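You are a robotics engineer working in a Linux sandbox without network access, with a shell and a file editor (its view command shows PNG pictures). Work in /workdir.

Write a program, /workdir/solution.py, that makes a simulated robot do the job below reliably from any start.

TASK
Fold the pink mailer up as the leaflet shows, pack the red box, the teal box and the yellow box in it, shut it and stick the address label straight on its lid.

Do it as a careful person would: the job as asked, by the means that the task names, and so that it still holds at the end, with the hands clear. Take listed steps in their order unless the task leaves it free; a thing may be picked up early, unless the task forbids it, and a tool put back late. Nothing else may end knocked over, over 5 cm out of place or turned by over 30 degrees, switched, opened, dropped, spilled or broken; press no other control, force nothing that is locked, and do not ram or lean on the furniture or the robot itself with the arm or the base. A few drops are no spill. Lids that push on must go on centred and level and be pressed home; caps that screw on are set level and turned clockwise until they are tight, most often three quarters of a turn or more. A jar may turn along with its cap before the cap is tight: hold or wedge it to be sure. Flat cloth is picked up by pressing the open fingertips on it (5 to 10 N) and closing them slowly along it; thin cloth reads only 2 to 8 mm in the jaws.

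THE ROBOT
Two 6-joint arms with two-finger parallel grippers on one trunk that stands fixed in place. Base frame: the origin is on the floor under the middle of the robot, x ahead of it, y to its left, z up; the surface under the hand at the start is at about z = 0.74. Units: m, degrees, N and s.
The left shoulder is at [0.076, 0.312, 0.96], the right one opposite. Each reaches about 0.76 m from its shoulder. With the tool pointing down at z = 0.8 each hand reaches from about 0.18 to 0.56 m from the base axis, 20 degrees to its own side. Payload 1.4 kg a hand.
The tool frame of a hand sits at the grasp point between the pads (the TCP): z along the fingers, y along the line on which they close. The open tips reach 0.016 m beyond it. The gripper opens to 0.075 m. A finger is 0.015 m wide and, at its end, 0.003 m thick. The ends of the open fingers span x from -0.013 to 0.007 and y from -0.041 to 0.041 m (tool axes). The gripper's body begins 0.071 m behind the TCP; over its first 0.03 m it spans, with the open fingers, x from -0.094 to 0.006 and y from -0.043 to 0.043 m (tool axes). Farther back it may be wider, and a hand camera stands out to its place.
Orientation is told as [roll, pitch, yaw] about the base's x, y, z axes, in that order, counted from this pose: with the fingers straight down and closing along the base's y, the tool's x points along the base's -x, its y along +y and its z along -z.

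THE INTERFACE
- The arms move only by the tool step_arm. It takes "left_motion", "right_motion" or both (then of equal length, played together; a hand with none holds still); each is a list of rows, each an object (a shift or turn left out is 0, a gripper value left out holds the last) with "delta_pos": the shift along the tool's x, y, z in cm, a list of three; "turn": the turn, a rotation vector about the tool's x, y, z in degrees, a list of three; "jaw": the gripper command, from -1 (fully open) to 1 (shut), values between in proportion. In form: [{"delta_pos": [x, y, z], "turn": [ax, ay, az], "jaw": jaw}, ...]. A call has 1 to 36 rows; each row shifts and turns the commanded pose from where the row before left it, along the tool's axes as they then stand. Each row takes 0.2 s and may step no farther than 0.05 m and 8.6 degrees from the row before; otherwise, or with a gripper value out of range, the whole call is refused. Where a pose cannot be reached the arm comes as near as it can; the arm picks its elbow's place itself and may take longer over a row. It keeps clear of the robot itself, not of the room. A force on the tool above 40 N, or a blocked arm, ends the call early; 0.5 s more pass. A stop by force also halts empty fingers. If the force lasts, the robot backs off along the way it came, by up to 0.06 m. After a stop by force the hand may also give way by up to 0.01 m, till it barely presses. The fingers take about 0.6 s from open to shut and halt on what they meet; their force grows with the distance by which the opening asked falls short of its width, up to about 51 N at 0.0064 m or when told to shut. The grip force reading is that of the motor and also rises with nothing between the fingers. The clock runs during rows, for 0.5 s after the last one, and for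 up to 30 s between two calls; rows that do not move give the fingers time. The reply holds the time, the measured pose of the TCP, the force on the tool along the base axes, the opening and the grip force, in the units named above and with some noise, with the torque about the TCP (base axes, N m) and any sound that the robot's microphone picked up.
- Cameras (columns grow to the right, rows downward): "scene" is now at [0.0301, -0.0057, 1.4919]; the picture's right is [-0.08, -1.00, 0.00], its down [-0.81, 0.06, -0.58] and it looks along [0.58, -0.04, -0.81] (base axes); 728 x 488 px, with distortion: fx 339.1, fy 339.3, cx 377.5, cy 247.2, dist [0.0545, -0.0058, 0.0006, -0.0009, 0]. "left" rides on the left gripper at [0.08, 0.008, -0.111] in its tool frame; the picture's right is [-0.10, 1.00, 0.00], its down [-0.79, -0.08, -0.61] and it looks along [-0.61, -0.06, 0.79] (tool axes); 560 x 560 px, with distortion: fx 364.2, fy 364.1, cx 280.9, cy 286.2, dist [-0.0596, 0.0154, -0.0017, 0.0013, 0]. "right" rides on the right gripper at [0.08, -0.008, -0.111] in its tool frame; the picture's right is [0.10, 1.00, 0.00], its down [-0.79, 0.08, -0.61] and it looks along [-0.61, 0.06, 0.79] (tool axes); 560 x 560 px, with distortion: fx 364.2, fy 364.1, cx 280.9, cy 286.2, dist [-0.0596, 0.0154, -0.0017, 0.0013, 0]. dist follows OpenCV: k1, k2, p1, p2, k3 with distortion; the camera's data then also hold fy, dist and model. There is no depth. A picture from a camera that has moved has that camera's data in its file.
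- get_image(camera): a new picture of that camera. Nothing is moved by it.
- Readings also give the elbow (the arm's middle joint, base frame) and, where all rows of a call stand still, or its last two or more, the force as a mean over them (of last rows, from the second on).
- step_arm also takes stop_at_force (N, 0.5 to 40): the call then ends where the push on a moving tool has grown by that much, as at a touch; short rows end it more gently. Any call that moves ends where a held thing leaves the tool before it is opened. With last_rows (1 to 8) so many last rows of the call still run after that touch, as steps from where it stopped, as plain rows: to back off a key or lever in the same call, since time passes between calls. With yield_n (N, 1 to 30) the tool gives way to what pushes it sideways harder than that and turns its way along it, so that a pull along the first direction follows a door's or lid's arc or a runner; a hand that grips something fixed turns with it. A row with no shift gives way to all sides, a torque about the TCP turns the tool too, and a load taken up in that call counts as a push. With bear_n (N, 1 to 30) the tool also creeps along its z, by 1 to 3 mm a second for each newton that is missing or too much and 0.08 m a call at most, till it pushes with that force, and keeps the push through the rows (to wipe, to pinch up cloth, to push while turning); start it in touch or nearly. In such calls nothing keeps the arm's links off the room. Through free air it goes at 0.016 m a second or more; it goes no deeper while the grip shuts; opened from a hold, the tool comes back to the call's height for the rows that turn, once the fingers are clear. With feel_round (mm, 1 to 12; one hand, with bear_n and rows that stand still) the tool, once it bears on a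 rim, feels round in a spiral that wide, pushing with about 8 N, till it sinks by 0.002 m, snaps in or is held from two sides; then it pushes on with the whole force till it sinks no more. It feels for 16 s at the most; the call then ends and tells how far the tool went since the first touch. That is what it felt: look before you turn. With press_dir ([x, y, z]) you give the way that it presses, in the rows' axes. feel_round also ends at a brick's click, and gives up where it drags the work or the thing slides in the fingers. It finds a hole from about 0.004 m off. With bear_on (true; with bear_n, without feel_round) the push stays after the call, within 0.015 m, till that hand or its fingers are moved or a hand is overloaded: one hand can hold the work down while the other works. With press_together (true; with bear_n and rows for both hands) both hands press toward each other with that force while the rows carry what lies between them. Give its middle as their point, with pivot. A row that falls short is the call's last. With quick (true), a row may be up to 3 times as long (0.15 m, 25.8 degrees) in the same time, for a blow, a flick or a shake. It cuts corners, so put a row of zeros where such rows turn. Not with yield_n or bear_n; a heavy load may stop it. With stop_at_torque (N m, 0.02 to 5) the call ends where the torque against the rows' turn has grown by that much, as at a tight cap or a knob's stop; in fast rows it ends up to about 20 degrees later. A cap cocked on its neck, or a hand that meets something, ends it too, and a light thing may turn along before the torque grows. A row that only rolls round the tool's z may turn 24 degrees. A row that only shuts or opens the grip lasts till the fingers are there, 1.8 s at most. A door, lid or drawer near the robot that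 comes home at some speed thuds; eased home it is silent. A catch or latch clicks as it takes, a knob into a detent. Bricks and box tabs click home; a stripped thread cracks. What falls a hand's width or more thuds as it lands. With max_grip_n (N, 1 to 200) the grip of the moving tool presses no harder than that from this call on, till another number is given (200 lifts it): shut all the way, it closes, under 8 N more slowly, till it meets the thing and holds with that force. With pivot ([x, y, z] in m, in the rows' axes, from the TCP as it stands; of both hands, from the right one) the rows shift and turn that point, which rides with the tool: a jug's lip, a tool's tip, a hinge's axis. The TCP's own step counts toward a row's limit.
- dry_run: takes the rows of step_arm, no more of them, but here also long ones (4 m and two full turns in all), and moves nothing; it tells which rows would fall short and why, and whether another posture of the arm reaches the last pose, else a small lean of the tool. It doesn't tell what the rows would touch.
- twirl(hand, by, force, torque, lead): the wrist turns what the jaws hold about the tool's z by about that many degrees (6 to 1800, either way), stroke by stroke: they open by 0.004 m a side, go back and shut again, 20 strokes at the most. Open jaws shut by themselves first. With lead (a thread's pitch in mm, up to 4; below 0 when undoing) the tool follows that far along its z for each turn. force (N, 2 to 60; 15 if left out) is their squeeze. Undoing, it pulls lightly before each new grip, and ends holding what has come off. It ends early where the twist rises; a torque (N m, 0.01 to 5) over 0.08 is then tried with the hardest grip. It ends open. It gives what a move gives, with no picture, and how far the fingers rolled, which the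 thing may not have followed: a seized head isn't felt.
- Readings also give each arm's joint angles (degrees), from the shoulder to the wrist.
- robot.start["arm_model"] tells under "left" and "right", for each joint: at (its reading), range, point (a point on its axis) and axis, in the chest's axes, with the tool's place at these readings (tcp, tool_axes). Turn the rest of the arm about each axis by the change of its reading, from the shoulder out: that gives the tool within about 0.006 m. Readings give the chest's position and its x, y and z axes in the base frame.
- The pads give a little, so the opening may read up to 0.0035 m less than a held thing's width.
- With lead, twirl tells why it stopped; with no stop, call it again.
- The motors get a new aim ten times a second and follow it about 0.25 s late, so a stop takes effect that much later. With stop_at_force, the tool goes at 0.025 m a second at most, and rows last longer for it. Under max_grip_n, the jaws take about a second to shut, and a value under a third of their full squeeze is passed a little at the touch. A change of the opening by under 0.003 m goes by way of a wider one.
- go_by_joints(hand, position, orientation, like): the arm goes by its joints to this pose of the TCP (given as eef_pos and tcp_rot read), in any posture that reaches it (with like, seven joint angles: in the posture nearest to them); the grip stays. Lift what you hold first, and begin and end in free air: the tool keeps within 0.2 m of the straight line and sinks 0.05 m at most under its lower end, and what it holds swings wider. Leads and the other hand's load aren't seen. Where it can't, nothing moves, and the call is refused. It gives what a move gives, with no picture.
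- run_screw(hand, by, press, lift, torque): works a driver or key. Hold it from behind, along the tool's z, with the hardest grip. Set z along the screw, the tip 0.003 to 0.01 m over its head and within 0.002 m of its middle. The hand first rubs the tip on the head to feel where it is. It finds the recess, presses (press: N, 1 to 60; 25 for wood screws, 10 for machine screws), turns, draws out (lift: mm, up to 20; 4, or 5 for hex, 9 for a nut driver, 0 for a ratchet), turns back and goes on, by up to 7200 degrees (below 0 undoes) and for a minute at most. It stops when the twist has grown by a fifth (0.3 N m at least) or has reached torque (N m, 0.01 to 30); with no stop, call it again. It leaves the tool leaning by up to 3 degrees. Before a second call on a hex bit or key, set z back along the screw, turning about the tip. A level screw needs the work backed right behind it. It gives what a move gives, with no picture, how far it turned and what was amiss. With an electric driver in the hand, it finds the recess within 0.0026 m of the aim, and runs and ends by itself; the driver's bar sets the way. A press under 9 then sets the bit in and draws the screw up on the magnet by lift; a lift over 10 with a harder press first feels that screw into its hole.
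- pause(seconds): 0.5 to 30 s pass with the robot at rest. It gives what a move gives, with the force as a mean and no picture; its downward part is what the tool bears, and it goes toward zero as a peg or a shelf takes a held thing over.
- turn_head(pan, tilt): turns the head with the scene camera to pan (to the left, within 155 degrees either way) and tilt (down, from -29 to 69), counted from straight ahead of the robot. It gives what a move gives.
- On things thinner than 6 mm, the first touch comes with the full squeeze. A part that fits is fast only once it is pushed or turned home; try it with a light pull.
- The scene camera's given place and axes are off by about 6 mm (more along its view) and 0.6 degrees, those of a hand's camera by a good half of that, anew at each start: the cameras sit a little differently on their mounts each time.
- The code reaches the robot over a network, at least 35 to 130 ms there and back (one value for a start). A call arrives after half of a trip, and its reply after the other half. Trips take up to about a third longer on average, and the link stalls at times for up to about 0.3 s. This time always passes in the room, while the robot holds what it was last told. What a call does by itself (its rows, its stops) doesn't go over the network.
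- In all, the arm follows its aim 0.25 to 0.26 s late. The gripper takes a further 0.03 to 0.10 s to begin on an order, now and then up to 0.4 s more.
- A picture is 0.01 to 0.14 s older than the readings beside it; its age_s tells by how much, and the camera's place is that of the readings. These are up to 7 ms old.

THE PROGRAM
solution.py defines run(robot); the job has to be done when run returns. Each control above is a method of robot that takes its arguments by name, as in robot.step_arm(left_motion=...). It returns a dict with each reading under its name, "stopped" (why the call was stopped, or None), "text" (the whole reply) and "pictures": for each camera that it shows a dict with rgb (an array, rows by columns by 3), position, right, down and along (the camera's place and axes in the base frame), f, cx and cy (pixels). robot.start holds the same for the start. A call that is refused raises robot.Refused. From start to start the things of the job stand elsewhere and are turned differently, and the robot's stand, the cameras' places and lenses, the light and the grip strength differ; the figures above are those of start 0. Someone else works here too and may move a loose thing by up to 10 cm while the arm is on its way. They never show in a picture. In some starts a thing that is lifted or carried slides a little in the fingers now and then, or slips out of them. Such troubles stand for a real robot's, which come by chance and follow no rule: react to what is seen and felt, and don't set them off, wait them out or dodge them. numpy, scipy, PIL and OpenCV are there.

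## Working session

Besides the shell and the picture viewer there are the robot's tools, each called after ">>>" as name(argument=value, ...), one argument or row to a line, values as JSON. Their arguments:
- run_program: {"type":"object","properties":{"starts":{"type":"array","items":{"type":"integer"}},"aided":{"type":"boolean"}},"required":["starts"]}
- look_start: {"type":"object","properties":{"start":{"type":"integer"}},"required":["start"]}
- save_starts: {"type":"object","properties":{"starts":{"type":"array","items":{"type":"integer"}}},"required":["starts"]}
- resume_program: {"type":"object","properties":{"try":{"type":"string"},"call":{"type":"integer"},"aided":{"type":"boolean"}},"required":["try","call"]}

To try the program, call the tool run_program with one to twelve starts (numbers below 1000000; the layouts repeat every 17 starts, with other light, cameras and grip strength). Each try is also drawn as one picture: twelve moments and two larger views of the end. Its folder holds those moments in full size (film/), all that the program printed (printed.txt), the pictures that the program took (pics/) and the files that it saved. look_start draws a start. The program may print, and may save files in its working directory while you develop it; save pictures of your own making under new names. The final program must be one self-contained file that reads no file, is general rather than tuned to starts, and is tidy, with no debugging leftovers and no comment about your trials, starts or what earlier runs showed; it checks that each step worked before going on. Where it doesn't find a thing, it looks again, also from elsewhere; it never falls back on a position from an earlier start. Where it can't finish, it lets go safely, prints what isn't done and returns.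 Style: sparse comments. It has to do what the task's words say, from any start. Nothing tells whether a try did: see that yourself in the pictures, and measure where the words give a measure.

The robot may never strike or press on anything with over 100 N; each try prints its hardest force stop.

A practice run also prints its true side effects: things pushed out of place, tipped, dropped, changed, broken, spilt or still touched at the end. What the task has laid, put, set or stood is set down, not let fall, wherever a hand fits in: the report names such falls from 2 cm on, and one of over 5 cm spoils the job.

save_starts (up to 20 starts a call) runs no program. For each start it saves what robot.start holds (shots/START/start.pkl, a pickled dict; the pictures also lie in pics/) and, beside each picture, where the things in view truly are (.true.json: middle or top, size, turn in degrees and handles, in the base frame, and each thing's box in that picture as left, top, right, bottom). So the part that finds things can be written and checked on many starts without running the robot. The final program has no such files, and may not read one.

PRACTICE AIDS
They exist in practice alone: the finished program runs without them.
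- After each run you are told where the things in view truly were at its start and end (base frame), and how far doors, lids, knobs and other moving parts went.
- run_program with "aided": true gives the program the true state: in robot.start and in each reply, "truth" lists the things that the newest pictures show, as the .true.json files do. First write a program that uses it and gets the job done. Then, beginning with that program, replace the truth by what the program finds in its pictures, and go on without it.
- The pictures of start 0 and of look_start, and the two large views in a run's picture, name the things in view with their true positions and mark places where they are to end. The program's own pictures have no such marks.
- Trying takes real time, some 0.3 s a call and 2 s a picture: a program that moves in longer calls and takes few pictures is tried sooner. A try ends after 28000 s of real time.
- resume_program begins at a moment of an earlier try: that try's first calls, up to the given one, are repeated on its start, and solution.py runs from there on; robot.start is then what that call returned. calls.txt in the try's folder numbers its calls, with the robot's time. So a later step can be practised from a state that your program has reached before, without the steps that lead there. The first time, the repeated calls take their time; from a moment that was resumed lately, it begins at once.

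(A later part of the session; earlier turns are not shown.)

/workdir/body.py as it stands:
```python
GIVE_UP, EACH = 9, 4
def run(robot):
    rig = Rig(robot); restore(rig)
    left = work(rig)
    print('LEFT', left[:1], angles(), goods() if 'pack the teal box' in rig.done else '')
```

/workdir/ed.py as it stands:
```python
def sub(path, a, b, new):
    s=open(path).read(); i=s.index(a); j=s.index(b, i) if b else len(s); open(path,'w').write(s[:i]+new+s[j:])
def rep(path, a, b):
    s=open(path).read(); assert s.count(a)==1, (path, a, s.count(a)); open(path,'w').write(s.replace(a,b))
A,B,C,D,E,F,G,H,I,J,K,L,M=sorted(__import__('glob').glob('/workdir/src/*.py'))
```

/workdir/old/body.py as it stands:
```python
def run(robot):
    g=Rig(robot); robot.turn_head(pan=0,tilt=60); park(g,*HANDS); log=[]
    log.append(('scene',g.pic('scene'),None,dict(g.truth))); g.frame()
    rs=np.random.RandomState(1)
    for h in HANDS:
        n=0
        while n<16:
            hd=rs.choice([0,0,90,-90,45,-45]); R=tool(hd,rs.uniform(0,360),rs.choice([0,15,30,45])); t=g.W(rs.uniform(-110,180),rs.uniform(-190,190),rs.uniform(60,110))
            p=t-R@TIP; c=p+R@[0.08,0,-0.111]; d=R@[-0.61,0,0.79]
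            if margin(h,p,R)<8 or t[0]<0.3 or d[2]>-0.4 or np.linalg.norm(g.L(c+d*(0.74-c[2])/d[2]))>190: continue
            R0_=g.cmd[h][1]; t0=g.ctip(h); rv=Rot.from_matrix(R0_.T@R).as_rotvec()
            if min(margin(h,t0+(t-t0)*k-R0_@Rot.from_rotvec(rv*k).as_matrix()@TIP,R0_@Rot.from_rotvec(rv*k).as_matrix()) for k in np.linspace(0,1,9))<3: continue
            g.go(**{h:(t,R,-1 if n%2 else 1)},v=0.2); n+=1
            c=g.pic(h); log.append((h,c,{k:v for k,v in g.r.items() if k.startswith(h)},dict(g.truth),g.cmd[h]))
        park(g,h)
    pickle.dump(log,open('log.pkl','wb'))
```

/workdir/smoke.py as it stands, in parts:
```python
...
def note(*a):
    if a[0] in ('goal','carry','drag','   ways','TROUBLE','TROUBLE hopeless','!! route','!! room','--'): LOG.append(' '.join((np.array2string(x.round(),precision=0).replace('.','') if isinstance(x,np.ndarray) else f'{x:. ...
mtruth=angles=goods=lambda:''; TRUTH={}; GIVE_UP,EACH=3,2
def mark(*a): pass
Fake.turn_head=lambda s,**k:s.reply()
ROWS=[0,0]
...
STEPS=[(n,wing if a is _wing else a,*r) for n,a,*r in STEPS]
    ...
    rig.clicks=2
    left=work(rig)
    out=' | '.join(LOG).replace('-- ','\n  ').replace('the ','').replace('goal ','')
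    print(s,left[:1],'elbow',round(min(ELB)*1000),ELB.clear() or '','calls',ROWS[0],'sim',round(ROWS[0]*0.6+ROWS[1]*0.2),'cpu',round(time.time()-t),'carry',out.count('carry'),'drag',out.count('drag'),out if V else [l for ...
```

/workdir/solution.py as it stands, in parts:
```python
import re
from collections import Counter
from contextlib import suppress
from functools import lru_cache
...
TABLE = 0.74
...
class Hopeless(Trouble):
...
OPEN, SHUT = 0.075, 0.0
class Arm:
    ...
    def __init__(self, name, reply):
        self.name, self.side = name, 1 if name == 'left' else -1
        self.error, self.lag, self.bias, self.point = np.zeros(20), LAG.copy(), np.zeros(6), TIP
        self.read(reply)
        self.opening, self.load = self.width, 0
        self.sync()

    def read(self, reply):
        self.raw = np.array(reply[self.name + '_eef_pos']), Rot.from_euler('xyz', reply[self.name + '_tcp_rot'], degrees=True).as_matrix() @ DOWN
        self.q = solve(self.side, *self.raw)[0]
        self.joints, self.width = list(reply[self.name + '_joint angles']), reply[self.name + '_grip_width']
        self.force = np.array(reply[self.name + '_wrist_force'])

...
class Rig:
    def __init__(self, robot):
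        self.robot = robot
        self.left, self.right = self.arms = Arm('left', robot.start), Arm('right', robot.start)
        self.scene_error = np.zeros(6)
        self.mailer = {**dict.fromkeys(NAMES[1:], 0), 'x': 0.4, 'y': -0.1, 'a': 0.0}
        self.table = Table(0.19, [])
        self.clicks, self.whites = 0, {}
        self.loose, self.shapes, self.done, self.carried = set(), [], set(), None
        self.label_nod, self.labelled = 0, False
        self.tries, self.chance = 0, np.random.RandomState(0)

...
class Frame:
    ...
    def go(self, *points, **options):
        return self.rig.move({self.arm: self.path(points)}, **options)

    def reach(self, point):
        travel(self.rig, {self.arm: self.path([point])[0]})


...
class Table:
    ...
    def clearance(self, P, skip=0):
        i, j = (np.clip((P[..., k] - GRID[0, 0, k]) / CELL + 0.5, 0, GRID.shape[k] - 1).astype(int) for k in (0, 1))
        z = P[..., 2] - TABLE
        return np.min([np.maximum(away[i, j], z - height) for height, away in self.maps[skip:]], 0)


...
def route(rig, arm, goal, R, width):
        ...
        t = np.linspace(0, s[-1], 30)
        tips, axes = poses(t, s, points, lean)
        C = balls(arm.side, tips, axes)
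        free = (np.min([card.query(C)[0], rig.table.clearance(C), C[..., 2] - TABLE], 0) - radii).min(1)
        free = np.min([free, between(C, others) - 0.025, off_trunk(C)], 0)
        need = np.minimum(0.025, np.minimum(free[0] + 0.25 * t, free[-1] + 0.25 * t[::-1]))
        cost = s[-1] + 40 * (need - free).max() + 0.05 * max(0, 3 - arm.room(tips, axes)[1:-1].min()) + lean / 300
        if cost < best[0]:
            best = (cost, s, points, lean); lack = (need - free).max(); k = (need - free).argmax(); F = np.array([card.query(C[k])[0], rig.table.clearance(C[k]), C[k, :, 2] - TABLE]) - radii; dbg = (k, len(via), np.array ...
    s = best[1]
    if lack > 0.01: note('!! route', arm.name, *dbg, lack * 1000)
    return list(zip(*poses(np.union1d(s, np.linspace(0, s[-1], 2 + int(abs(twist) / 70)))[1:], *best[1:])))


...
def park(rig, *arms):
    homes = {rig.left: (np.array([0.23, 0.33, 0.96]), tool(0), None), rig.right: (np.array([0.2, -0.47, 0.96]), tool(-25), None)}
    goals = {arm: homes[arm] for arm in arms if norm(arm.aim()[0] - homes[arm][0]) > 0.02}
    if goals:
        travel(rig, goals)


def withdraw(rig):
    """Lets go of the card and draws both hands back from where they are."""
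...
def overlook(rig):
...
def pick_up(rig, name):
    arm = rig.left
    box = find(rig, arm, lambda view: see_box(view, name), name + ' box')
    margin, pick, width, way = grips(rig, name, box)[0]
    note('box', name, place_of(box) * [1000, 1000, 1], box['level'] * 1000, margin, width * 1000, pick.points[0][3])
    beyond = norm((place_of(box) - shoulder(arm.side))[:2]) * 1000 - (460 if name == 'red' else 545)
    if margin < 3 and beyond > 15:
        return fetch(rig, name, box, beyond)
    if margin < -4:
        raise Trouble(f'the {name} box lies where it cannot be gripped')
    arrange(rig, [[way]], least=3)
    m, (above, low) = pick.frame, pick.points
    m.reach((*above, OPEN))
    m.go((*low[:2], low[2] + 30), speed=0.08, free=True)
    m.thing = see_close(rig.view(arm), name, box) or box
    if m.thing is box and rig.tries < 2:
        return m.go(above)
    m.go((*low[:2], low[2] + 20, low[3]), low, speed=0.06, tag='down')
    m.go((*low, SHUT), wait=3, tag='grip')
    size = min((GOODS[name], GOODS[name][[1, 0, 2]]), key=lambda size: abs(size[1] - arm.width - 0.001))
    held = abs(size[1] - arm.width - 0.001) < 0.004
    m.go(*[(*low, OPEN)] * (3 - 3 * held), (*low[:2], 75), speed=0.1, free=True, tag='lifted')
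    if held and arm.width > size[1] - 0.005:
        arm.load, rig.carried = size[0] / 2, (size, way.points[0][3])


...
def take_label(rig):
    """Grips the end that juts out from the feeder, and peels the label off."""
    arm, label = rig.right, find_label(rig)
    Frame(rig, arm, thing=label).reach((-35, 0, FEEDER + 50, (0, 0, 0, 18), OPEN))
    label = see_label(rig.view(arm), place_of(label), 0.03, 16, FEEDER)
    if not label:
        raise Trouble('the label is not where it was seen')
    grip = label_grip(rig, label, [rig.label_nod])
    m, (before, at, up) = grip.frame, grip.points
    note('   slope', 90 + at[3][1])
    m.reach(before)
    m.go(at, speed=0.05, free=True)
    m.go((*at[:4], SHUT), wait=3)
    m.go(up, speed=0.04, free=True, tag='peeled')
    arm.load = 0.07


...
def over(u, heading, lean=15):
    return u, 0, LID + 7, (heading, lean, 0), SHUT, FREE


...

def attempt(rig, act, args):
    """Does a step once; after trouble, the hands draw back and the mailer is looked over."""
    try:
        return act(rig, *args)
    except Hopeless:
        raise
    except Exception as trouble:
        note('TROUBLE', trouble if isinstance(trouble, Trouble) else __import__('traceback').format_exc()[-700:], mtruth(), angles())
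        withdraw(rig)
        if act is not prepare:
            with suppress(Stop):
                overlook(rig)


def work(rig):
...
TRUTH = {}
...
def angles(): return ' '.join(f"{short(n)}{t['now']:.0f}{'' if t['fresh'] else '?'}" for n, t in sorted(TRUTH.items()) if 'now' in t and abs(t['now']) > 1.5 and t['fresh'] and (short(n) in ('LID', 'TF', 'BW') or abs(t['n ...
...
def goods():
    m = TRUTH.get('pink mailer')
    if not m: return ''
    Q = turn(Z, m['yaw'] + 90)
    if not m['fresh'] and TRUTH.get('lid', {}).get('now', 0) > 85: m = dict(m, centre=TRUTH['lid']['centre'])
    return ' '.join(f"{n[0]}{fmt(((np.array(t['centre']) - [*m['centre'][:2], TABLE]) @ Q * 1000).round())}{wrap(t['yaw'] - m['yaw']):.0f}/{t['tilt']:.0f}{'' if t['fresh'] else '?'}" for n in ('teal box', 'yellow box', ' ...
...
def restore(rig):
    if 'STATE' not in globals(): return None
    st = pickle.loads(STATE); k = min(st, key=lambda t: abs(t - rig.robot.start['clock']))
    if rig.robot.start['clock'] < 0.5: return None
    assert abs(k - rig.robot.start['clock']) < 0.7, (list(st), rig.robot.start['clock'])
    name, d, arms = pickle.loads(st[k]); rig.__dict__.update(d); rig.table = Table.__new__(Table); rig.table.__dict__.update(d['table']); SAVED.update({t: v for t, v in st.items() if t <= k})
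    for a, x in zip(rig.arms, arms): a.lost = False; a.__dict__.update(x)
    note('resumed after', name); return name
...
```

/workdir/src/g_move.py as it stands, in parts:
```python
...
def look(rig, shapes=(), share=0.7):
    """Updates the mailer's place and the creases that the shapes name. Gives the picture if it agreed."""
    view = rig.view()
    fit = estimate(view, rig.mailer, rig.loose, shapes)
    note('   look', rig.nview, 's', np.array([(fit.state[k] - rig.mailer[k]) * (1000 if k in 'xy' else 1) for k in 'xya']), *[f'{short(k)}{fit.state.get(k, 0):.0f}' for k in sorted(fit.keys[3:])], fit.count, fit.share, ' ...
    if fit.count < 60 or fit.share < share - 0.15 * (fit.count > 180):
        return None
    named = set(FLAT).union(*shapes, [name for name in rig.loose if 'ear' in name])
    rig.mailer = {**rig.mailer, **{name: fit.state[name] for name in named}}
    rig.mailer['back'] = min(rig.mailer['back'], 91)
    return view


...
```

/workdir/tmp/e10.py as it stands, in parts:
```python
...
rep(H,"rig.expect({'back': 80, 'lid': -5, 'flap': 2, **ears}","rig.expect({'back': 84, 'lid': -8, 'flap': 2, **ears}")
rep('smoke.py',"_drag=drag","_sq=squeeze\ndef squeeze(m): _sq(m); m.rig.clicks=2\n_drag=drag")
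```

```bash
cd /workdir && grep -n -B1 "left the tool" runs/099_start6[46]/log.txt | cut -c1-130; grep -A1 "left the tool" runs/099_start6[46]/log.txt | grep -v "left the tool" | cut -c1-130; python3 - <<'E'
from ed import *
rep(G,"""    rig.mailer['back'] = min(rig.mailer['back'], 91)
""","""    rig.mailer.update({name: max(rig.mailer[name], -48) for name in named if 'ear' in name}, back=min(rig.mailer['back'], 91))
""")
sub(F,"            best = (cost, s, points, lean); lack","    s = best[1]\n","""            best = cost, s, points, lean
            lack = (need - free).max(); k = (need - free).argmax(); F = np.array([card.query(C[k])[0], rig.table.clearance(C[k]), C[k, :, 2] - TABLE]) - radii; dbg = (k, len(via), np.array(np.unravel_index(F.argmin(), F.shape)), F.min() * 1000, free[k] * 1000, free[0] * 1000, free[-1] * 1000)  #dbg
""")
rep(D,"        self.opening, self.load = self.width, 0\n","        self.opening, self.load, self.source = self.width, 0, None\n")
rep(D,"        self.loose, self.shapes, self.done, self.carried = set(), [], set(), None\n","        self.loose, self.shapes, self.carried = set(), [], None\n        self.done = set()  #dbg\n")
rep(J,"        arm.load, rig.carried = size[0] / 2, (size, way.points[0][3])\n","        arm.load, arm.source, rig.carried = size[0] / 2, (m, above, low, above), (size, way.points[0][3])\n")
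rep(L,"    arm.load = 0.07\n","    arm.load, arm.source = 0.07, (m, up, (*at[:4], SHUT), before)\n")
sub(M,"def attempt(",None,'''def persist(rig, name, act, args):
    """Does a step till its check passes; after trouble, the hands draw back and the mailer is looked over."""
    for rig.tries in range(7):
        note('--', name, rig.tries or '')
        try:
            if act(rig, *args):
                return
        except Hopeless:
            raise
        except Exception as trouble:
            note('TROUBLE', trouble if isinstance(trouble, Trouble) else __import__('traceback').format_exc()[-700:], mtruth(), angles())
            print(f'Trouble at "{name}": {trouble}')
            withdraw(rig)
            if act is not prepare:
                with suppress(Stop):
                    overlook(rig)
        mark(rig, name + ' (not yet)'); rig.again = getattr(rig, 'again', 0) + 1  #dbg
        if rig.again > GIVE_UP or rig.tries >= EACH: break  #dbg
    raise Hopeless('it failed again and again')


def give_up(rig):
    """Lets go of the mailer, and puts what a hand holds back where it came from."""
    withdraw(rig)
    for arm in rig.arms:
        if arm.load:
            m, above, low, clear = arm.source
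            m.reach(above)
            m.go(low, speed=0.04)
            m.go((*low[:4], min(arm.width + 0.02, OPEN)), wait=3)
            m.go(clear[:4], speed=0.06)
            arm.load = 0
            park(rig, arm)


def run(robot):
    rig = Rig(robot)
    restore(rig)  #dbg
    for k, (name, act, *args) in enumerate(STEPS):
        if name in rig.done: continue  #dbg
        if name == STOP_AT: return  #dbg
        try:
            persist(rig, name, act, args)
        except Exception as trouble:
            note('TROUBLE hopeless', trouble if isinstance(trouble, Trouble) else __import__('traceback').format_exc()[-700:], mtruth(), angles())
            print(f'Stopped, as {trouble}. Not done:', ', '.join(step[0] for step in STEPS[k:]))
            with suppress(Trouble):
                give_up(rig)
            return
        rig.done.add(name); mark(rig, name)  #dbg
    print('The mailer is folded, packed, shut and labelled.')
    print(angles(), goods())  #dbg
''')
open('body.py','w').write("GIVE_UP, EACH, STOP_AT = 10, 4, None\n")
rep(A,"from collections import Counter\n","")
s=open('smoke.py').read()
s=s.replace("    left=work(rig)\n","    Rig0=Rig; Rig=lambda r:rig; run(None); Rig=Rig0; left=[]\n").replace("def mark(*a): pass","def mark(*a): pass\nrestore=mark; STOP_AT=None")
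open('smoke.py','w').write(s)
open('fin.py','w').write('''import glob,re,ast,sys
HEAD=\'\'\'"""Folds the mailer, packs the three boxes in it, shuts it and labels it.

A model of the blank is fitted to the pictures, first to calibrate both arms and then to check each fold.
Before each step the mailer is moved to a place where both hands can do that step.
"""
\'\'\'
out=[]
for l in ''.join(open(f).read() for f in sorted(glob.glob('/workdir/src/*.py'))).split('\\n'):
    if l.endswith('#dbg') or re.match(r'\\s*(if [^:]*: )?note\\(',l): continue
    out.append(re.sub(r", tag='\\w+'",'',l))
s=HEAD+'\\n'.join(out).rstrip()+'\\n'
ast.parse(s)
assert not re.search(r'\\b(note|tag|dbg|truth|TRUTH|mark|goods|mtruth)\\b',s), re.findall(r'.*\\b(?:note|tag|dbg|truth|TRUTH|mark|goods|mtruth)\\b.*',s)
open(sys.argv[1] if len(sys.argv)>1 else '/workdir/solution.py','w').write(s)
print(len(out),'lines')
''')
E
python3 fin.py tmp/final.py; cat lint.py | head -20; python3 -m pyflakes tmp/final.py 2>&1 | head; timeout 100 python3 smoke.py 0 | cut -c1-300
```

```text
runs/099_start64/log.txt-202-side     r c [-24 -89 19] d [3 5 1] w 22 F [-1 0 1] | M415,-197,-11/1 LOW6 RIW64 RWT100
runs/099_start64/log.txt:203:   >> ['stopped in row 3 (right hand): the held thing left the tool; the commanded pose is now the me
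--
runs/099_start64/log.txt-245-sq       l c [-24 90 16] d [4 -9 10] w 14.1 F [2 -2 1] | M443,-160,-22/1 LIW77
runs/099_start64/log.txt:246:   >> ['stopped in row 3 (left hand): the held thing left the tool; the commanded pose is now the mea
--
runs/099_start66/log.txt-194-sq       r c [-26 -91 14] d [2 7 5] w 14.9 F [-2 -1 8] | M397,-140,0/1 LOW6 RIW80
runs/099_start66/log.txt:195:   >> ['stopped in row 3 (right hand): the held thing left the tool; the commanded pose is now the me
--
runs/099_start66/log.txt-232-sq       l c [-23 85 13] d [6 -4 8] w 14.2 F [1 -1 3] | M441,-125,-20 LIW81 LWT87
runs/099_start66/log.txt:233:   >> ['stopped in row 3 (left hand): the held thing left the tool; the commanded pose is now the mea
runs/099_start64/log.txt-sq       r c [-21 -85 20] d [0 0 0] w 15.5 F [1 0 0] | M415,-198,-11/1 LOW6 RWT81
--
runs/099_start64/log.txt-sq       l c [-20 83 26] d [0 0 0] w 8.7 F [0 0 0] | M444,-160,-21/1 LIW99 LWT80
--
runs/099_start66/log.txt-sq       r c [-23 -87 19] d [0 0 0] w 8.2 F [0 0 0] | M398,-141,-1/1 LOW6 RIW105 RWT74
--
runs/099_start66/log.txt-sq       l c [-17 83 23] d [0 0 0] w 7.2 F [0 0 0] | M441,-125,-20 LIW105 LWT74
2137 lines
import ast,builtins,sys,symtable
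src=open(sys.argv[1] if len(sys.argv)>1 else 'solution.py').read(); top=symtable.symtable(src,'s','exec')
defined={s.get_name() for s in top.get_symbols() if s.is_assigned() or s.is_imported() or s.is_namespace()}; used=set()
def walk(t):
    for s in t.get_symbols():
        if s.is_referenced() and (s.is_global() or t is top):
            used.add(s.get_name())
            if s.get_name() not in defined and not hasattr(builtins,s.get_name()): print('undefined',s.get_name(),'in',t.get_name())
    for c in t.get_children(): walk(c)
walk(top); print('unused',sorted(defined-used-{'run'}))
names=[n.name for n in ast.parse(src).body if hasattr(n,'name')]+[t.id for n in ast.parse(src).body if isinstance(n,ast.Assign) for g in n.targets for t in ast.walk(g) if isinstance(t,ast.Name)]
print('twice',{n for n in names if names.count(n)>1})
python3.13: No module named pyflakes
The mailer is folded, packed, shut and labelled.
 
0 [] elbow -9  calls 366 sim 615 cpu 25 carry 6 drag 1 ['!! route right 24 1 [ 1 16] 4 4 66 11 21']
```

```bash
cd /workdir && ./mk && cat body.py && wc -l solution.py && ls runs | tail -15
```

```text
undefined STATE in restore
unused ['ConvexHull', 'LABEL', 'pack', 'sys']
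twice {'Rig'}
15:56:39
GIVE_UP, EACH, STOP_AT = 10, 4, None
2242 solution.py
098_start44
098_start46
098_start47
099_start51
099_start54
099_start57
099_start58
099_start60
099_start61
099_start62
099_start63
099_start64
099_start65
099_start66
099_start67
```

```bash
cd /workdir && cat src/m_run.py && cat fin.py
```

```text
def prepare(rig):
    rig.call('turn_head', pan=0, tilt=60)
    park(rig, *rig.arms)
    find_blank(rig)
    return True


def tune(rig, side):
    before = place_of(rig.mailer)
    calibrate(rig, rig.left if side > 0 else rig.right)
    overlook(rig)
    return apart(place_of(rig.mailer), before) < 0.003


STEPS = [('find the mailer', prepare), ('calibrate the left arm', tune, 1), ('calibrate the right arm', tune, -1),
         ('draw the mailer clear', work_free), ('raise the front wall', front_wall, 96), ('fold the back wall', back_wall), ('crease the front wall', front_wall, 146),
         ('fold the left ears in', ears, 1), ('fold the right ears in', ears, -1),
         ('roll the right wall', side_wall, -1), ('roll the left wall', side_wall, 1),
         *[(f'pack the {name} box', pack, name) for name in GOODS],
         ('fold the left wing', wing, 1), ('fold the right wing', wing, -1), ('find the label', plan_label), ('shut the lid', shut), ('stick the label on', stick_label)]


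def persist(rig, name, act, args):
    """Does a step till its check passes; after trouble, the hands draw back and the mailer is looked over."""
    for rig.tries in range(7):
        note('--', name, rig.tries or '')
        try:
            if act(rig, *args):
                return
        except Hopeless:
            raise
        except Exception as trouble:
            note('TROUBLE', trouble if isinstance(trouble, Trouble) else __import__('traceback').format_exc()[-700:], mtruth(), angles())
            print(f'Trouble at "{name}": {trouble}')
            withdraw(rig)
            if act is not prepare:
                with suppress(Stop):
                    overlook(rig)
        mark(rig, name + ' (not yet)'); rig.again = getattr(rig, 'again', 0) + 1  #dbg
        if rig.again > GIVE_UP or rig.tries >= EACH: break  #dbg
    raise Hopeless('it failed again and again')


def give_up(rig):
    """Lets go of the mailer, and puts what a hand holds back where it came from."""
    withdraw(rig)
    for arm in rig.arms:
        if arm.load:
            m, above, low, clear = arm.source
            m.reach(above)
            m.go(low, speed=0.04)
            m.go((*low[:4], min(arm.width + 0.02, OPEN)), wait=3)
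            m.go(clear[:4], speed=0.06)
            arm.load = 0
            park(rig, arm)


def run(robot):
    rig = Rig(robot)
    restore(rig)  #dbg
    for k, (name, act, *args) in enumerate(STEPS):
        if name in rig.done: continue  #dbg
        if name == STOP_AT: return  #dbg
        try:
            persist(rig, name, act, args)
        except Exception as trouble:
            note('TROUBLE hopeless', trouble if isinstance(trouble, Trouble) else __import__('traceback').format_exc()[-700:], mtruth(), angles())
            print(f'Stopped, as {trouble}. Not done:', ', '.join(step[0] for step in STEPS[k:]))
            with suppress(Trouble):
                give_up(rig)
            return
        rig.done.add(name); mark(rig, name)  #dbg
    print('The mailer is folded, packed, shut and labelled.')
    print(angles(), goods())  #dbg
import glob,re,ast,sys
HEAD='''"""Folds the mailer, packs the three boxes in it, shuts it and labels it.

A model of the blank is fitted to the pictures, first to calibrate both arms and then to check each fold.
Before each step the mailer is moved to a place where both hands can do that step.
"""
'''
out=[]
for l in ''.join(open(f).read() for f in sorted(glob.glob('/workdir/src/*.py'))).split('\n'):
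    if l.endswith('#dbg') or re.match(r'\s*(if [^:]*: )?note\(',l): continue
    out.append(re.sub(r", tag='\w+'",'',l))
s=HEAD+'\n'.join(out).rstrip()+'\n'
ast.parse(s)
assert not re.search(r'\b(note|tag|dbg|truth|TRUTH|mark|goods|mtruth)\b',s), re.findall(r'.*\b(?:note|tag|dbg|truth|TRUTH|mark|goods|mtruth)\b.*',s)
open(sys.argv[1] if len(sys.argv)>1 else '/workdir/solution.py','w').write(s)
print(len(out),'lines')
```

```bash
cd /workdir && cp -r src old/src_100
```

```text
(no output)
```

>>> run_program(
  starts=[69,70,71,72,73,75,76,77,78,80,83,84],
  aided=true,
)

```text
start 69: the program crashed; ended at 592 s after 369 calls; force stops 0; side effects: none; picture: runs/100_start69/film.png
truly, at the start (base frame, m): pink mailer middle [0.379, -0.101, 0.741], turned -126.0 degrees; red box middle [0.489, 0.211, 0.759], turned -87.0 degrees; pink mailer inside top [0.382, -0.103, 0.742], turned -126.0 degrees; teal box middle [0.404, 0.207, 0.76], turned -87.0 degrees; yellow box middle [0.319, 0.203, 0.759], turned -87.0 degrees; address label middle [0.387, -0.503, 0.815], turned -103.0 degrees; pink mailer left front ear middle [0.377, 0.041, 0.741], turned to -0.0 degrees (shut 90.0, open 0.0); pink mailer right front ear middle [0.243, -0.141, 0.741], turned to -0.0 degrees (shut 90.0, open 0.0); pink mailer right outer wall middle [0.306, -0.199, 0.741], turned to -0.0 degrees (shut 90.0, open 0.0); pink mailer front wall middle [0.309, -0.049, 0.741], turned to 0.0 degrees (shut 90.0, open 0.0); pink mailer right wall top middle [0.286, -0.225, 0.741], turned to 0.0 degrees (shut 90.0, open 0.0); pink mailer right inner wall middle [0.267, -0.252, 0.741], turned to 0.0 degrees (shut 90.0, open 0.0); pink mailer right back ear middle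 [0.38, -0.242, 0.741], turned to 0.0 degrees (shut 90.0, open 0.0); purple gift board middle [0.404, 0.207, 0.745], turned -87.0 degrees; pink mailer back wall middle [0.449, -0.152, 0.741], turned to -0.0 degrees (shut 90.0, open 0.0); pink mailer left outer wall middle [0.451, -0.002, 0.741], turned to -0.0 degrees (shut 90.0, open 0.0)
truly, at the end (base frame, m): pink mailer middle [0.427, -0.13, 0.741], turned -107.0 degrees; red box middle [0.489, 0.211, 0.759], turned -87.0 degrees; pink mailer inside top [0.431, -0.131, 0.742], turned -107.0 degrees; teal box middle [0.443, -0.173, 0.752], turned -21.0 degrees; yellow box middle [0.319, 0.203, 0.759], turned -87.0 degrees; address label middle [0.387, -0.503, 0.815], turned -103.0 degrees; label feeder middle [0.429, -0.513, 0.777], turned -103.0 degrees; purple gift board middle [0.404, 0.207, 0.745], turned -87.0 degrees; pink mailer right lid wing middle [0.473, -0.255, 0.854], turned to -0.9 degrees (shut 90.0, open 0.0); pink mailer right wall top middle [0.401, -0.214, 0.803], turned to 88.0 degrees (shut 90.0, open 0.0); yellow polishing cloth middle [0.54, 0.377, 0.757], its own corners [[0.442, 0.399, 0.741], [0.482, 0.38, 0.742], [0.617, 0.332, 0.741], [0.603, 0.462, 0.741]], 27% lying open; pink mailer right outer wall middle [0.4, -0.217, 0.772], turned to 89.6 degrees (shut 90.0, open 0.0); pink mailer right inner wall middle [0.402, -0.212, 0.773], turned to 91.3 degrees (shut 90.0, open 0.0)
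truly, parts that move: pink mailer left front ear turns from 90 (shut) to 0 (open) degrees: -0 at the start, -27.6 to 172 on the way, 89.5 at the end; pink mailer right front ear turns from 90 (shut) to 0 (open) degrees: -0 at the start, -27.6 to 172 on the way, 89.5 at the end; pink mailer right outer wall turns from 90 (shut) to 0 (open) degrees: -0 at the start, -0.1 to 90.4 on the way, 89.6 at the end; pink mailer front wall turns from 90 (shut) to 0 (open) degrees: 0 at the start, 0 to 149.7 on the way, 89.1 at the end; pink mailer right wall top turns from 90 (shut) to 0 (open) degrees: 0 at the start, -0.1 to 103.8 on the way, 88 at the end; pink mailer right inner wall turns from 90 (shut) to 0 (open) degrees: 0 at the start, -0.1 to 97.5 on the way, 91.3 at the end; pink mailer right back ear turns from 90 (shut) to 0 (open) degrees: 0 at the start, -81.3 to 172 on the way, 89.5 at the end; pink mailer back wall turns from 90 (shut) to 0 (open) degrees: -0 at the start, -0.1 to 168 on the way, 87.2 at the end
Traceback (most recent call last):
  File "solution.py", line 2172, in run
    rig.done.add(name); mark(rig, name)  #dbg
                        ~~~~^^^^^^^^^^^
  File "solution.py", line 2232, in mark
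    SAVED[rig.clock] = pickle.dumps((name, {k: v.__dict__ if k == 'table' else v for k, v in rig.__dict__.items() if k not in ('robot', 'arms', 'left', 'right')}, [a.__dict__ for a in rig.arms]))
                       ~~~~~~~~~~~~^^^^^^^^^^^^^^^^^^^^^^^^^^^^^^^^^^^^^^^^^^^^^^^^^^^^^^^^^^^^^^^^^^^^^^^^^^^^^^^^^^^^^^^^^^^^^^^^^^^^^^^^^^^^^^^^^^^^^^^^^^^^^^^^^^^^^^^^^^^^^^^^^^^^^^^^^^^^^^^^
_pickle.PicklingError: Can't pickle <class '<run_path>.Frame'>: import of module '<run_path>' failed

start 70: the program crashed; ended at 587 s after 356 calls; force stops 0; side effects: none; picture: runs/100_start70/film.png
truly, at the start (base frame, m): pink mailer middle [0.495, 0.086, 0.741], turned 170.0 degrees; red box middle [0.375, 0.336, 0.759], turned 79.0 degrees; pink mailer inside top [0.495, 0.083, 0.742], turned 170.0 degrees; teal box middle [0.458, 0.32, 0.76], turned 79.0 degrees; yellow box middle [0.541, 0.303, 0.759], turned 79.0 degrees; pink mailer right lid wing middle [0.36, -0.066, 0.741], turned to 0.0 degrees (shut 90.0, open 0.0); pink mailer right back ear middle [0.369, 0.023, 0.741], turned to 0.0 degrees (shut 90.0, open 0.0); pink mailer right inner wall middle [0.31, 0.12, 0.741], turned to 0.0 degrees (shut 90.0, open 0.0); pink mailer right wall top middle [0.343, 0.114, 0.741], turned to 0.0 degrees (shut 90.0, open 0.0); pink mailer right outer wall middle [0.375, 0.108, 0.741], turned to -0.0 degrees (shut 90.0, open 0.0); pink mailer lid middle [0.465, -0.084, 0.741], turned to 0.0 degrees (shut 90.0, open 0.0); pink mailer back wall middle [0.48, 0.001, 0.741], turned to -0.0 degrees (shut 90.0, open 0.0); pink mailer tuck flap middle [0.45, -0.165, 0.741], turned to -0.0 degrees (shut 90.0, open 0.0); pink mailer right front ear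 middle [0.399, 0.191, 0.741], turned to -0.0 degrees (shut 90.0, open 0.0); pink mailer left lid wing middle [0.569, -0.104, 0.741], turned to 0.0 degrees (shut 90.0, open 0.0); purple gift board middle [0.458, 0.32, 0.745], turned 79.0 degrees
truly, at the end (base frame, m): pink mailer middle [0.379, 0.01, 0.741], turned -100.0 degrees; red box middle [0.375, 0.336, 0.759], turned 79.0 degrees; pink mailer inside top [0.383, 0.009, 0.742], turned -100.0 degrees; teal box middle [0.401, -0.034, 0.752], turned 79.0 degrees; yellow box middle [0.541, 0.303, 0.759], turned 79.0 degrees; address label middle [0.432, -0.351, 0.815], turned -75.0 degrees; purple gift board middle [0.458, 0.32, 0.745], turned 79.0 degrees; pink mailer left wall top middle [0.395, 0.097, 0.803], turned to 88.5 degrees (shut 90.0, open 0.0); pink mailer left inner wall middle [0.394, 0.095, 0.773], turned to 91.8 degrees (shut 90.0, open 0.0); pink mailer left lid wing middle [0.479, 0.1, 0.854], turned to 0.2 degrees (shut 90.0, open 0.0); pink mailer left back ear middle [0.428, 0.091, 0.772], turned to 89.5 degrees (shut 90.0, open 0.0); pink mailer front wall middle [0.324, 0.02, 0.772], turned to 89.8 degrees (shut 90.0, open 0.0); label feeder middle [0.474, -0.34, 0.777], turned -75.0 degrees; pink mailer lid middle [0.46, -0.004, 0.853], turned to -19.1 degrees (shut 90.0, open 0.0); pink mailer tuck flap middle [0.493, -0.01, 0.929], turned to -1.3 degrees (shut 90.0, open 0.0); pink mailer back wall middle [0.437, 0.0, 0.772], turned to 85.8 degrees (shut 90.0, open 0.0)
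truly, parts that move: pink mailer right lid wing turns from 90 (shut) to 0 (open) degrees: 0 at the start, -2.8 to 0.6 on the way, -0.9 at the end; pink mailer right back ear turns from 90 (shut) to 0 (open) degrees: 0 at the start, -71.3 to 172 on the way, 89.5 at the end; pink mailer right inner wall turns from 90 (shut) to 0 (open) degrees: 0 at the start, 0 to 107.8 on the way, 89.8 at the end; pink mailer right wall top turns from 90 (shut) to 0 (open) degrees: 0 at the start, -0.2 to 100.4 on the way, 89.8 at the end; pink mailer right outer wall turns from 90 (shut) to 0 (open) degrees: -0 at the start, -0.2 to 90.5 on the way, 89.6 at the end; pink mailer lid turns from 90 (shut) to 0 (open) degrees: 0 at the start, -45.6 to 12.4 on the way, -19.1 at the end; pink mailer back wall turns from 90 (shut) to 0 (open) degrees: -0 at the start, -0.2 to 167.2 on the way, 85.8 at the end; pink mailer tuck flap turns from 90 (shut) to 0 (open) degrees: -0 at the start, -10.2 to 41.2 on the way, -1.3 at the end
Traceback (most recent call last):
  File "solution.py", line 2172, in run
    rig.done.add(name); mark(rig, name)  #dbg
                        ~~~~^^^^^^^^^^^
  File "solution.py", line 2232, in mark
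    SAVED[rig.clock] = pickle.dumps((name, {k: v.__dict__ if k == 'table' else v for k, v in rig.__dict__.items() if k not in ('robot', 'arms', 'left', 'right')}, [a.__dict__ for a in rig.arms]))
                       ~~~~~~~~~~~~^^^^^^^^^^^^^^^^^^^^^^^^^^^^^^^^^^^^^^^^^^^^^^^^^^^^^^^^^^^^^^^^^^^^^^^^^^^^^^^^^^^^^^^^^^^^^^^^^^^^^^^^^^^^^^^^^^^^^^^^^^^^^^^^^^^^^^^^^^^^^^^^^^^^^^^^^^^^^^^^
_pickle.PicklingError: Can't pickle <class '<run_path>.Frame'>: import of module '<run_path>' failed

start 71: the program crashed; ended at 800 s after 474 calls; force stops 0; side effects: none; picture: runs/100_start71/film.png
truly, at the start (base frame, m): pink mailer middle [0.494, -0.256, 0.741], turned 24.0 degrees; red box middle [0.354, 0.074, 0.759], turned 111.0 degrees; pink mailer inside top [0.493, -0.252, 0.742], turned 24.0 degrees; teal box middle [0.433, 0.105, 0.76], turned 111.0 degrees; yellow box middle [0.512, 0.136, 0.759], turned 111.0 degrees; address label middle [0.422, -0.557, 0.815], turned -69.0 degrees; pink mailer tuck flap middle [0.391, -0.022, 0.741], turned to -0.0 degrees (shut 90.0, open 0.0); pink mailer left inner wall middle [0.322, -0.332, 0.741], turned to 0.0 degrees (shut 90.0, open 0.0); pink mailer left wall top middle [0.352, -0.319, 0.741], turned to 0.0 degrees (shut 90.0, open 0.0); pink mailer left outer wall middle [0.383, -0.305, 0.741], turned to -0.0 degrees (shut 90.0, open 0.0); purple gift board middle [0.433, 0.105, 0.745], turned 111.0 degrees; pink mailer left back ear middle [0.356, -0.224, 0.741], turned to 0.0 degrees (shut 90.0, open 0.0); pink mailer left front ear middle [0.425, -0.38, 0.741], turned to -0.0 degrees (shut 90.0, open 0.0); pink mailer left lid wing middle [0.327, -0.139, 0.741], turned to 0.0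 degrees (shut 90.0, open 0.0); pink mailer lid middle [0.425, -0.098, 0.741], turned to 0.0 degrees (shut 90.0, open 0.0); pink mailer back wall middle [0.459, -0.176, 0.741], turned to -0.0 degrees (shut 90.0, open 0.0)
truly, at the end (base frame, m): pink mailer middle [0.385, -0.149, 0.741], turned -97.0 degrees; red box middle [0.354, 0.074, 0.759], turned 111.0 degrees; pink mailer inside top [0.389, -0.15, 0.742], turned -97.0 degrees; teal box middle [0.41, -0.192, 0.752], turned 82.0 degrees; yellow box middle [0.512, 0.136, 0.759], turned 111.0 degrees; address label middle [0.422, -0.557, 0.815], turned -69.0 degrees; label feeder middle [0.462, -0.542, 0.777], turned -69.0 degrees; pink mailer right wall top middle [0.375, -0.237, 0.803], turned to 89.2 degrees (shut 90.0, open 0.0); pink mailer right front ear middle [0.343, -0.233, 0.771], turned to 89.5 degrees (shut 90.0, open 0.0); pink mailer right lid wing middle [0.452, -0.264, 0.855], turned to -1.0 degrees (shut 90.0, open 0.0); pink mailer right outer wall middle [0.374, -0.24, 0.772], turned to 89.6 degrees (shut 90.0, open 0.0); pink mailer right inner wall middle [0.375, -0.234, 0.773], turned to 90.1 degrees (shut 90.0, open 0.0); purple gift board middle [0.433, 0.105, 0.745], turned 111.0 degrees; yellow polishing cloth middle [0.59, 0.327, 0.757], its own corners [[0.492, 0.349, 0.741], [0.532, 0.33, 0.742], [0.667, 0.282, 0.741], [0.653, 0.412, 0.741]], 27% lying open; pink mailer front wall middle [0.329, -0.143, 0.772], turned to 89.7 degrees (shut 90.0, open 0.0); pink mailer lid middle [0.463, -0.158, 0.854], turned to -19.7 degrees (shut 90.0, open 0.0)
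truly, parts that move: pink mailer tuck flap turns from 90 (shut) to 0 (open) degrees: -0 at the start, -9.1 to 49 on the way, 1.1 at the end; pink mailer left inner wall turns from 90 (shut) to 0 (open) degrees: 0 at the start, -0.1 to 103.4 on the way, 90.4 at the end; pink mailer left wall top turns from 90 (shut) to 0 (open) degrees: 0 at the start, 0 to 103.2 on the way, 89.9 at the end; pink mailer left outer wall turns from 90 (shut) to 0 (open) degrees: -0 at the start, -1.2 to 90.5 on the way, 89.6 at the end; pink mailer left back ear turns from 90 (shut) to 0 (open) degrees: 0 at the start, -43.3 to 172 on the way, 89.5 at the end; pink mailer left front ear turns from 90 (shut) to 0 (open) degrees: -0 at the start, -15.5 to 172 on the way, 89.5 at the end; pink mailer left lid wing turns from 90 (shut) to 0 (open) degrees: 0 at the start, 0 to 27.2 on the way, 8.4 at the end; pink mailer lid turns from 90 (shut) to 0 (open) degrees: 0 at the start, -47.6 to 11.9 on the way, -19.7 at the end
Traceback (most recent call last):
  File "solution.py", line 2172, in run
    rig.done.add(name); mark(rig, name)  #dbg
                        ~~~~^^^^^^^^^^^
  File "solution.py", line 2232, in mark
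    SAVED[rig.clock] = pickle.dumps((name, {k: v.__dict__ if k == 'table' else v for k, v in rig.__dict__.items() if k not in ('robot', 'arms', 'left', 'right')}, [a.__dict__ for a in rig.arms]))
                       ~~~~~~~~~~~~^^^^^^^^^^^^^^^^^^^^^^^^^^^^^^^^^^^^^^^^^^^^^^^^^^^^^^^^^^^^^^^^^^^^^^^^^^^^^^^^^^^^^^^^^^^^^^^^^^^^^^^^^^^^^^^^^^^^^^^^^^^^^^^^^^^^^^^^^^^^^^^^^^^^^^^^^^^^^^^^
_pickle.PicklingError: Can't pickle <class '<run_path>.Frame'>: import of module '<run_path>' failed

start 72: the program crashed; ended at 640 s after 392 calls; force stops 0; side effects: none; picture: runs/100_start72/film.png
truly, at the start (base frame, m): pink mailer middle [0.356, -0.003, 0.741], turned -76.0 degrees; red box middle [0.379, 0.272, 0.76], turned 87.0 degrees; pink mailer inside top [0.36, -0.002, 0.742], turned -76.0 degrees; teal box middle [0.463, 0.267, 0.761], turned 87.0 degrees; yellow box middle [0.548, 0.262, 0.76], turned 87.0 degrees; address label middle [0.398, -0.38, 0.815], turned -82.0 degrees; pink mailer left inner wall middle [0.311, 0.18, 0.741], turned to -0.1 degrees (shut 90.0, open 0.0); pink mailer left wall top middle [0.319, 0.148, 0.741], turned to -0.1 degrees (shut 90.0, open 0.0); pink mailer left outer wall middle [0.327, 0.116, 0.741], turned to 0.1 degrees (shut 90.0, open 0.0); pink mailer left back ear middle [0.412, 0.128, 0.741], turned to 0.0 degrees (shut 90.0, open 0.0); purple gift board middle [0.463, 0.267, 0.746], turned 87.0 degrees; pink mailer front wall middle [0.272, -0.023, 0.741], turned to -0.0 degrees (shut 90.0, open 0.0); pink mailer left front ear middle [0.246, 0.087, 0.741], turned to -0.0 degrees (shut 90.0, open 0.0); pink mailer left lid wing middle [0.5, 0.142, 0.741], turned to 0.0 degrees (shut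 90.0, open 0.0); pink mailer right front ear middle [0.301, -0.133, 0.741], turned to -0.0 degrees (shut 90.0, open 0.0); pink mailer right outer wall middle [0.386, -0.121, 0.741], turned to 0.0 degrees (shut 90.0, open 0.0)
truly, at the end (base frame, m): pink mailer middle [0.401, -0.05, 0.741], turned -107.0 degrees; red box middle [0.379, 0.252, 0.759], turned 91.0 degrees; pink mailer inside top [0.404, -0.051, 0.742], turned -107.0 degrees; teal box middle [0.415, -0.097, 0.752], turned 72.0 degrees; yellow box middle [0.549, 0.256, 0.759], turned 91.0 degrees; address label middle [0.398, -0.38, 0.815], turned -82.0 degrees; label feeder middle [0.44, -0.374, 0.777], turned -82.0 degrees; purple gift board middle [0.464, 0.253, 0.745], turned 91.0 degrees; pink mailer left wall top middle [0.427, 0.035, 0.803], turned to 87.8 degrees (shut 90.0, open 0.0); pink mailer right lid wing middle [0.445, -0.174, 0.855], turned to -0.8 degrees (shut 90.0, open 0.0); yellow polishing cloth middle [0.54, 0.477, 0.757], its own corners [[0.442, 0.499, 0.741], [0.482, 0.48, 0.742], [0.617, 0.432, 0.741], [0.603, 0.562, 0.741]], 27% lying open; pink mailer left outer wall middle [0.428, 0.037, 0.772], turned to 89.6 degrees (shut 90.0, open 0.0); pink mailer right wall top middle [0.374, -0.134, 0.803], turned to 88.7 degrees (shut 90.0, open 0.0); pink mailer left inner wall middle [0.426, 0.033, 0.773], turned to 92.5 degrees (shut 90.0, open 0.0); teal display cloth middle [0.555, -0.585, 0.766], its own corners [[0.553, -0.573, 0.741], [0.633, -0.616, 0.741], [0.569, -0.609, 0.793], [0.448, -0.526, 0.741]], 19% lying open; pink mailer right outer wall middle [0.373, -0.137, 0.772], turned to 89.6 degrees (shut 90.0, open 0.0)
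truly, parts that move: pink mailer left inner wall turns from 90 (shut) to 0 (open) degrees: -0.1 at the start, -0.1 to 108.2 on the way, 92.5 at the end; pink mailer left wall top turns from 90 (shut) to 0 (open) degrees: -0.1 at the start, -0.3 to 103.8 on the way, 87.8 at the end; pink mailer left outer wall turns from 90 (shut) to 0 (open) degrees: 0.1 at the start, -0.4 to 90.4 on the way, 89.6 at the end; pink mailer left back ear turns from 90 (shut) to 0 (open) degrees: 0 at the start, -77 to 172 on the way, 89.5 at the end; pink mailer front wall turns from 90 (shut) to 0 (open) degrees: -0 at the start, -0 to 143.7 on the way, 89.1 at the end; pink mailer left front ear turns from 90 (shut) to 0 (open) degrees: -0 at the start, -9.3 to 172 on the way, 89.5 at the end; pink mailer left lid wing turns from 90 (shut) to 0 (open) degrees: 0 at the start, 0 to 0.3 on the way, 0.2 at the end; pink mailer right front ear turns from 90 (shut) to 0 (open) degrees: -0 at the start, -9.3 to 172 on the way, 89.5 at the end
Traceback (most recent call last):
  File "solution.py", line 2172, in run
    rig.done.add(name); mark(rig, name)  #dbg
                        ~~~~^^^^^^^^^^^
  File "solution.py", line 2232, in mark
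    SAVED[rig.clock] = pickle.dumps((name, {k: v.__dict__ if k == 'table' else v for k, v in rig.__dict__.items() if k not in ('robot', 'arms', 'left', 'right')}, [a.__dict__ for a in rig.arms]))
                       ~~~~~~~~~~~~^^^^^^^^^^^^^^^^^^^^^^^^^^^^^^^^^^^^^^^^^^^^^^^^^^^^^^^^^^^^^^^^^^^^^^^^^^^^^^^^^^^^^^^^^^^^^^^^^^^^^^^^^^^^^^^^^^^^^^^^^^^^^^^^^^^^^^^^^^^^^^^^^^^^^^^^^^^^^^^^
_pickle.PicklingError: Can't pickle <class '<run_path>.Frame'>: import of module '<run_path>' failed

start 73: the program crashed; ended at 636 s after 435 calls; force stops 0; side effects: none; picture: runs/100_start73/film.png
truly, at the start (base frame, m): pink mailer middle [0.427, -0.176, 0.741], turned -110.0 degrees; red box middle [0.524, 0.158, 0.759], turned -91.0 degrees; pink mailer inside top [0.431, -0.178, 0.742], turned -110.0 degrees; teal box middle [0.439, 0.16, 0.76], turned -91.0 degrees; yellow box middle [0.354, 0.161, 0.759], turned -91.0 degrees; address label middle [0.467, -0.48, 0.815], turned -98.0 degrees; pink mailer right front ear middle [0.308, -0.253, 0.741], turned to -0.0 degrees (shut 90.0, open 0.0); pink mailer right outer wall middle [0.385, -0.291, 0.741], turned to -0.0 degrees (shut 90.0, open 0.0); pink mailer right wall top middle [0.374, -0.322, 0.741], turned to 0.0 degrees (shut 90.0, open 0.0); pink mailer front wall middle [0.345, -0.147, 0.741], turned to 0.0 degrees (shut 90.0, open 0.0); pink mailer right inner wall middle [0.362, -0.353, 0.741], turned to 0.0 degrees (shut 90.0, open 0.0); pink mailer right back ear middle [0.468, -0.312, 0.741], turned to 0.0 degrees (shut 90.0, open 0.0); pink mailer back wall middle [0.509, -0.206, 0.741], turned to -0.0 degrees (shut 90.0, open 0.0); pink mailer left front ear middle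 [0.385, -0.041, 0.741], turned to -0.0 degrees (shut 90.0, open 0.0); pink mailer left outer wall middle [0.469, -0.062, 0.741], turned to -0.0 degrees (shut 90.0, open 0.0); pink mailer right lid wing middle [0.554, -0.335, 0.741], turned to 0.0 degrees (shut 90.0, open 0.0)
truly, at the end (base frame, m): pink mailer middle [0.393, -0.158, 0.741], turned -95.0 degrees; red box middle [0.524, 0.158, 0.759], turned -91.0 degrees; pink mailer inside top [0.397, -0.159, 0.742], turned -95.0 degrees; teal box middle [0.417, -0.2, 0.752], turned -96.0 degrees; yellow box middle [0.354, 0.161, 0.759], turned -91.0 degrees; address label middle [0.467, -0.48, 0.815], turned -98.0 degrees; pink mailer right wall top middle [0.385, -0.247, 0.803], turned to 88.4 degrees (shut 90.0, open 0.0); purple gift board middle [0.439, 0.16, 0.745], turned -91.0 degrees; pink mailer right outer wall middle [0.385, -0.249, 0.772], turned to 89.6 degrees (shut 90.0, open 0.0); pink mailer right inner wall middle [0.385, -0.244, 0.773], turned to 91.0 degrees (shut 90.0, open 0.0); pink mailer right lid wing middle [0.466, -0.271, 0.854], turned to 0.8 degrees (shut 90.0, open 0.0); label feeder middle [0.51, -0.486, 0.777], turned -98.0 degrees; pink mailer front wall middle [0.337, -0.154, 0.772], turned to 89.8 degrees (shut 90.0, open 0.0); yellow polishing cloth middle [0.59, 0.377, 0.757], its own corners [[0.492, 0.399, 0.741], [0.532, 0.38, 0.742], [0.667, 0.332, 0.741], [0.653, 0.462, 0.741]], 27% lying open; pink mailer lid middle [0.475, -0.166, 0.853], turned to -20.5 degrees (shut 90.0, open 0.0); pink mailer left wall top middle [0.404, -0.029, 0.791], turned to 50.8 degrees (shut 90.0, open 0.0)
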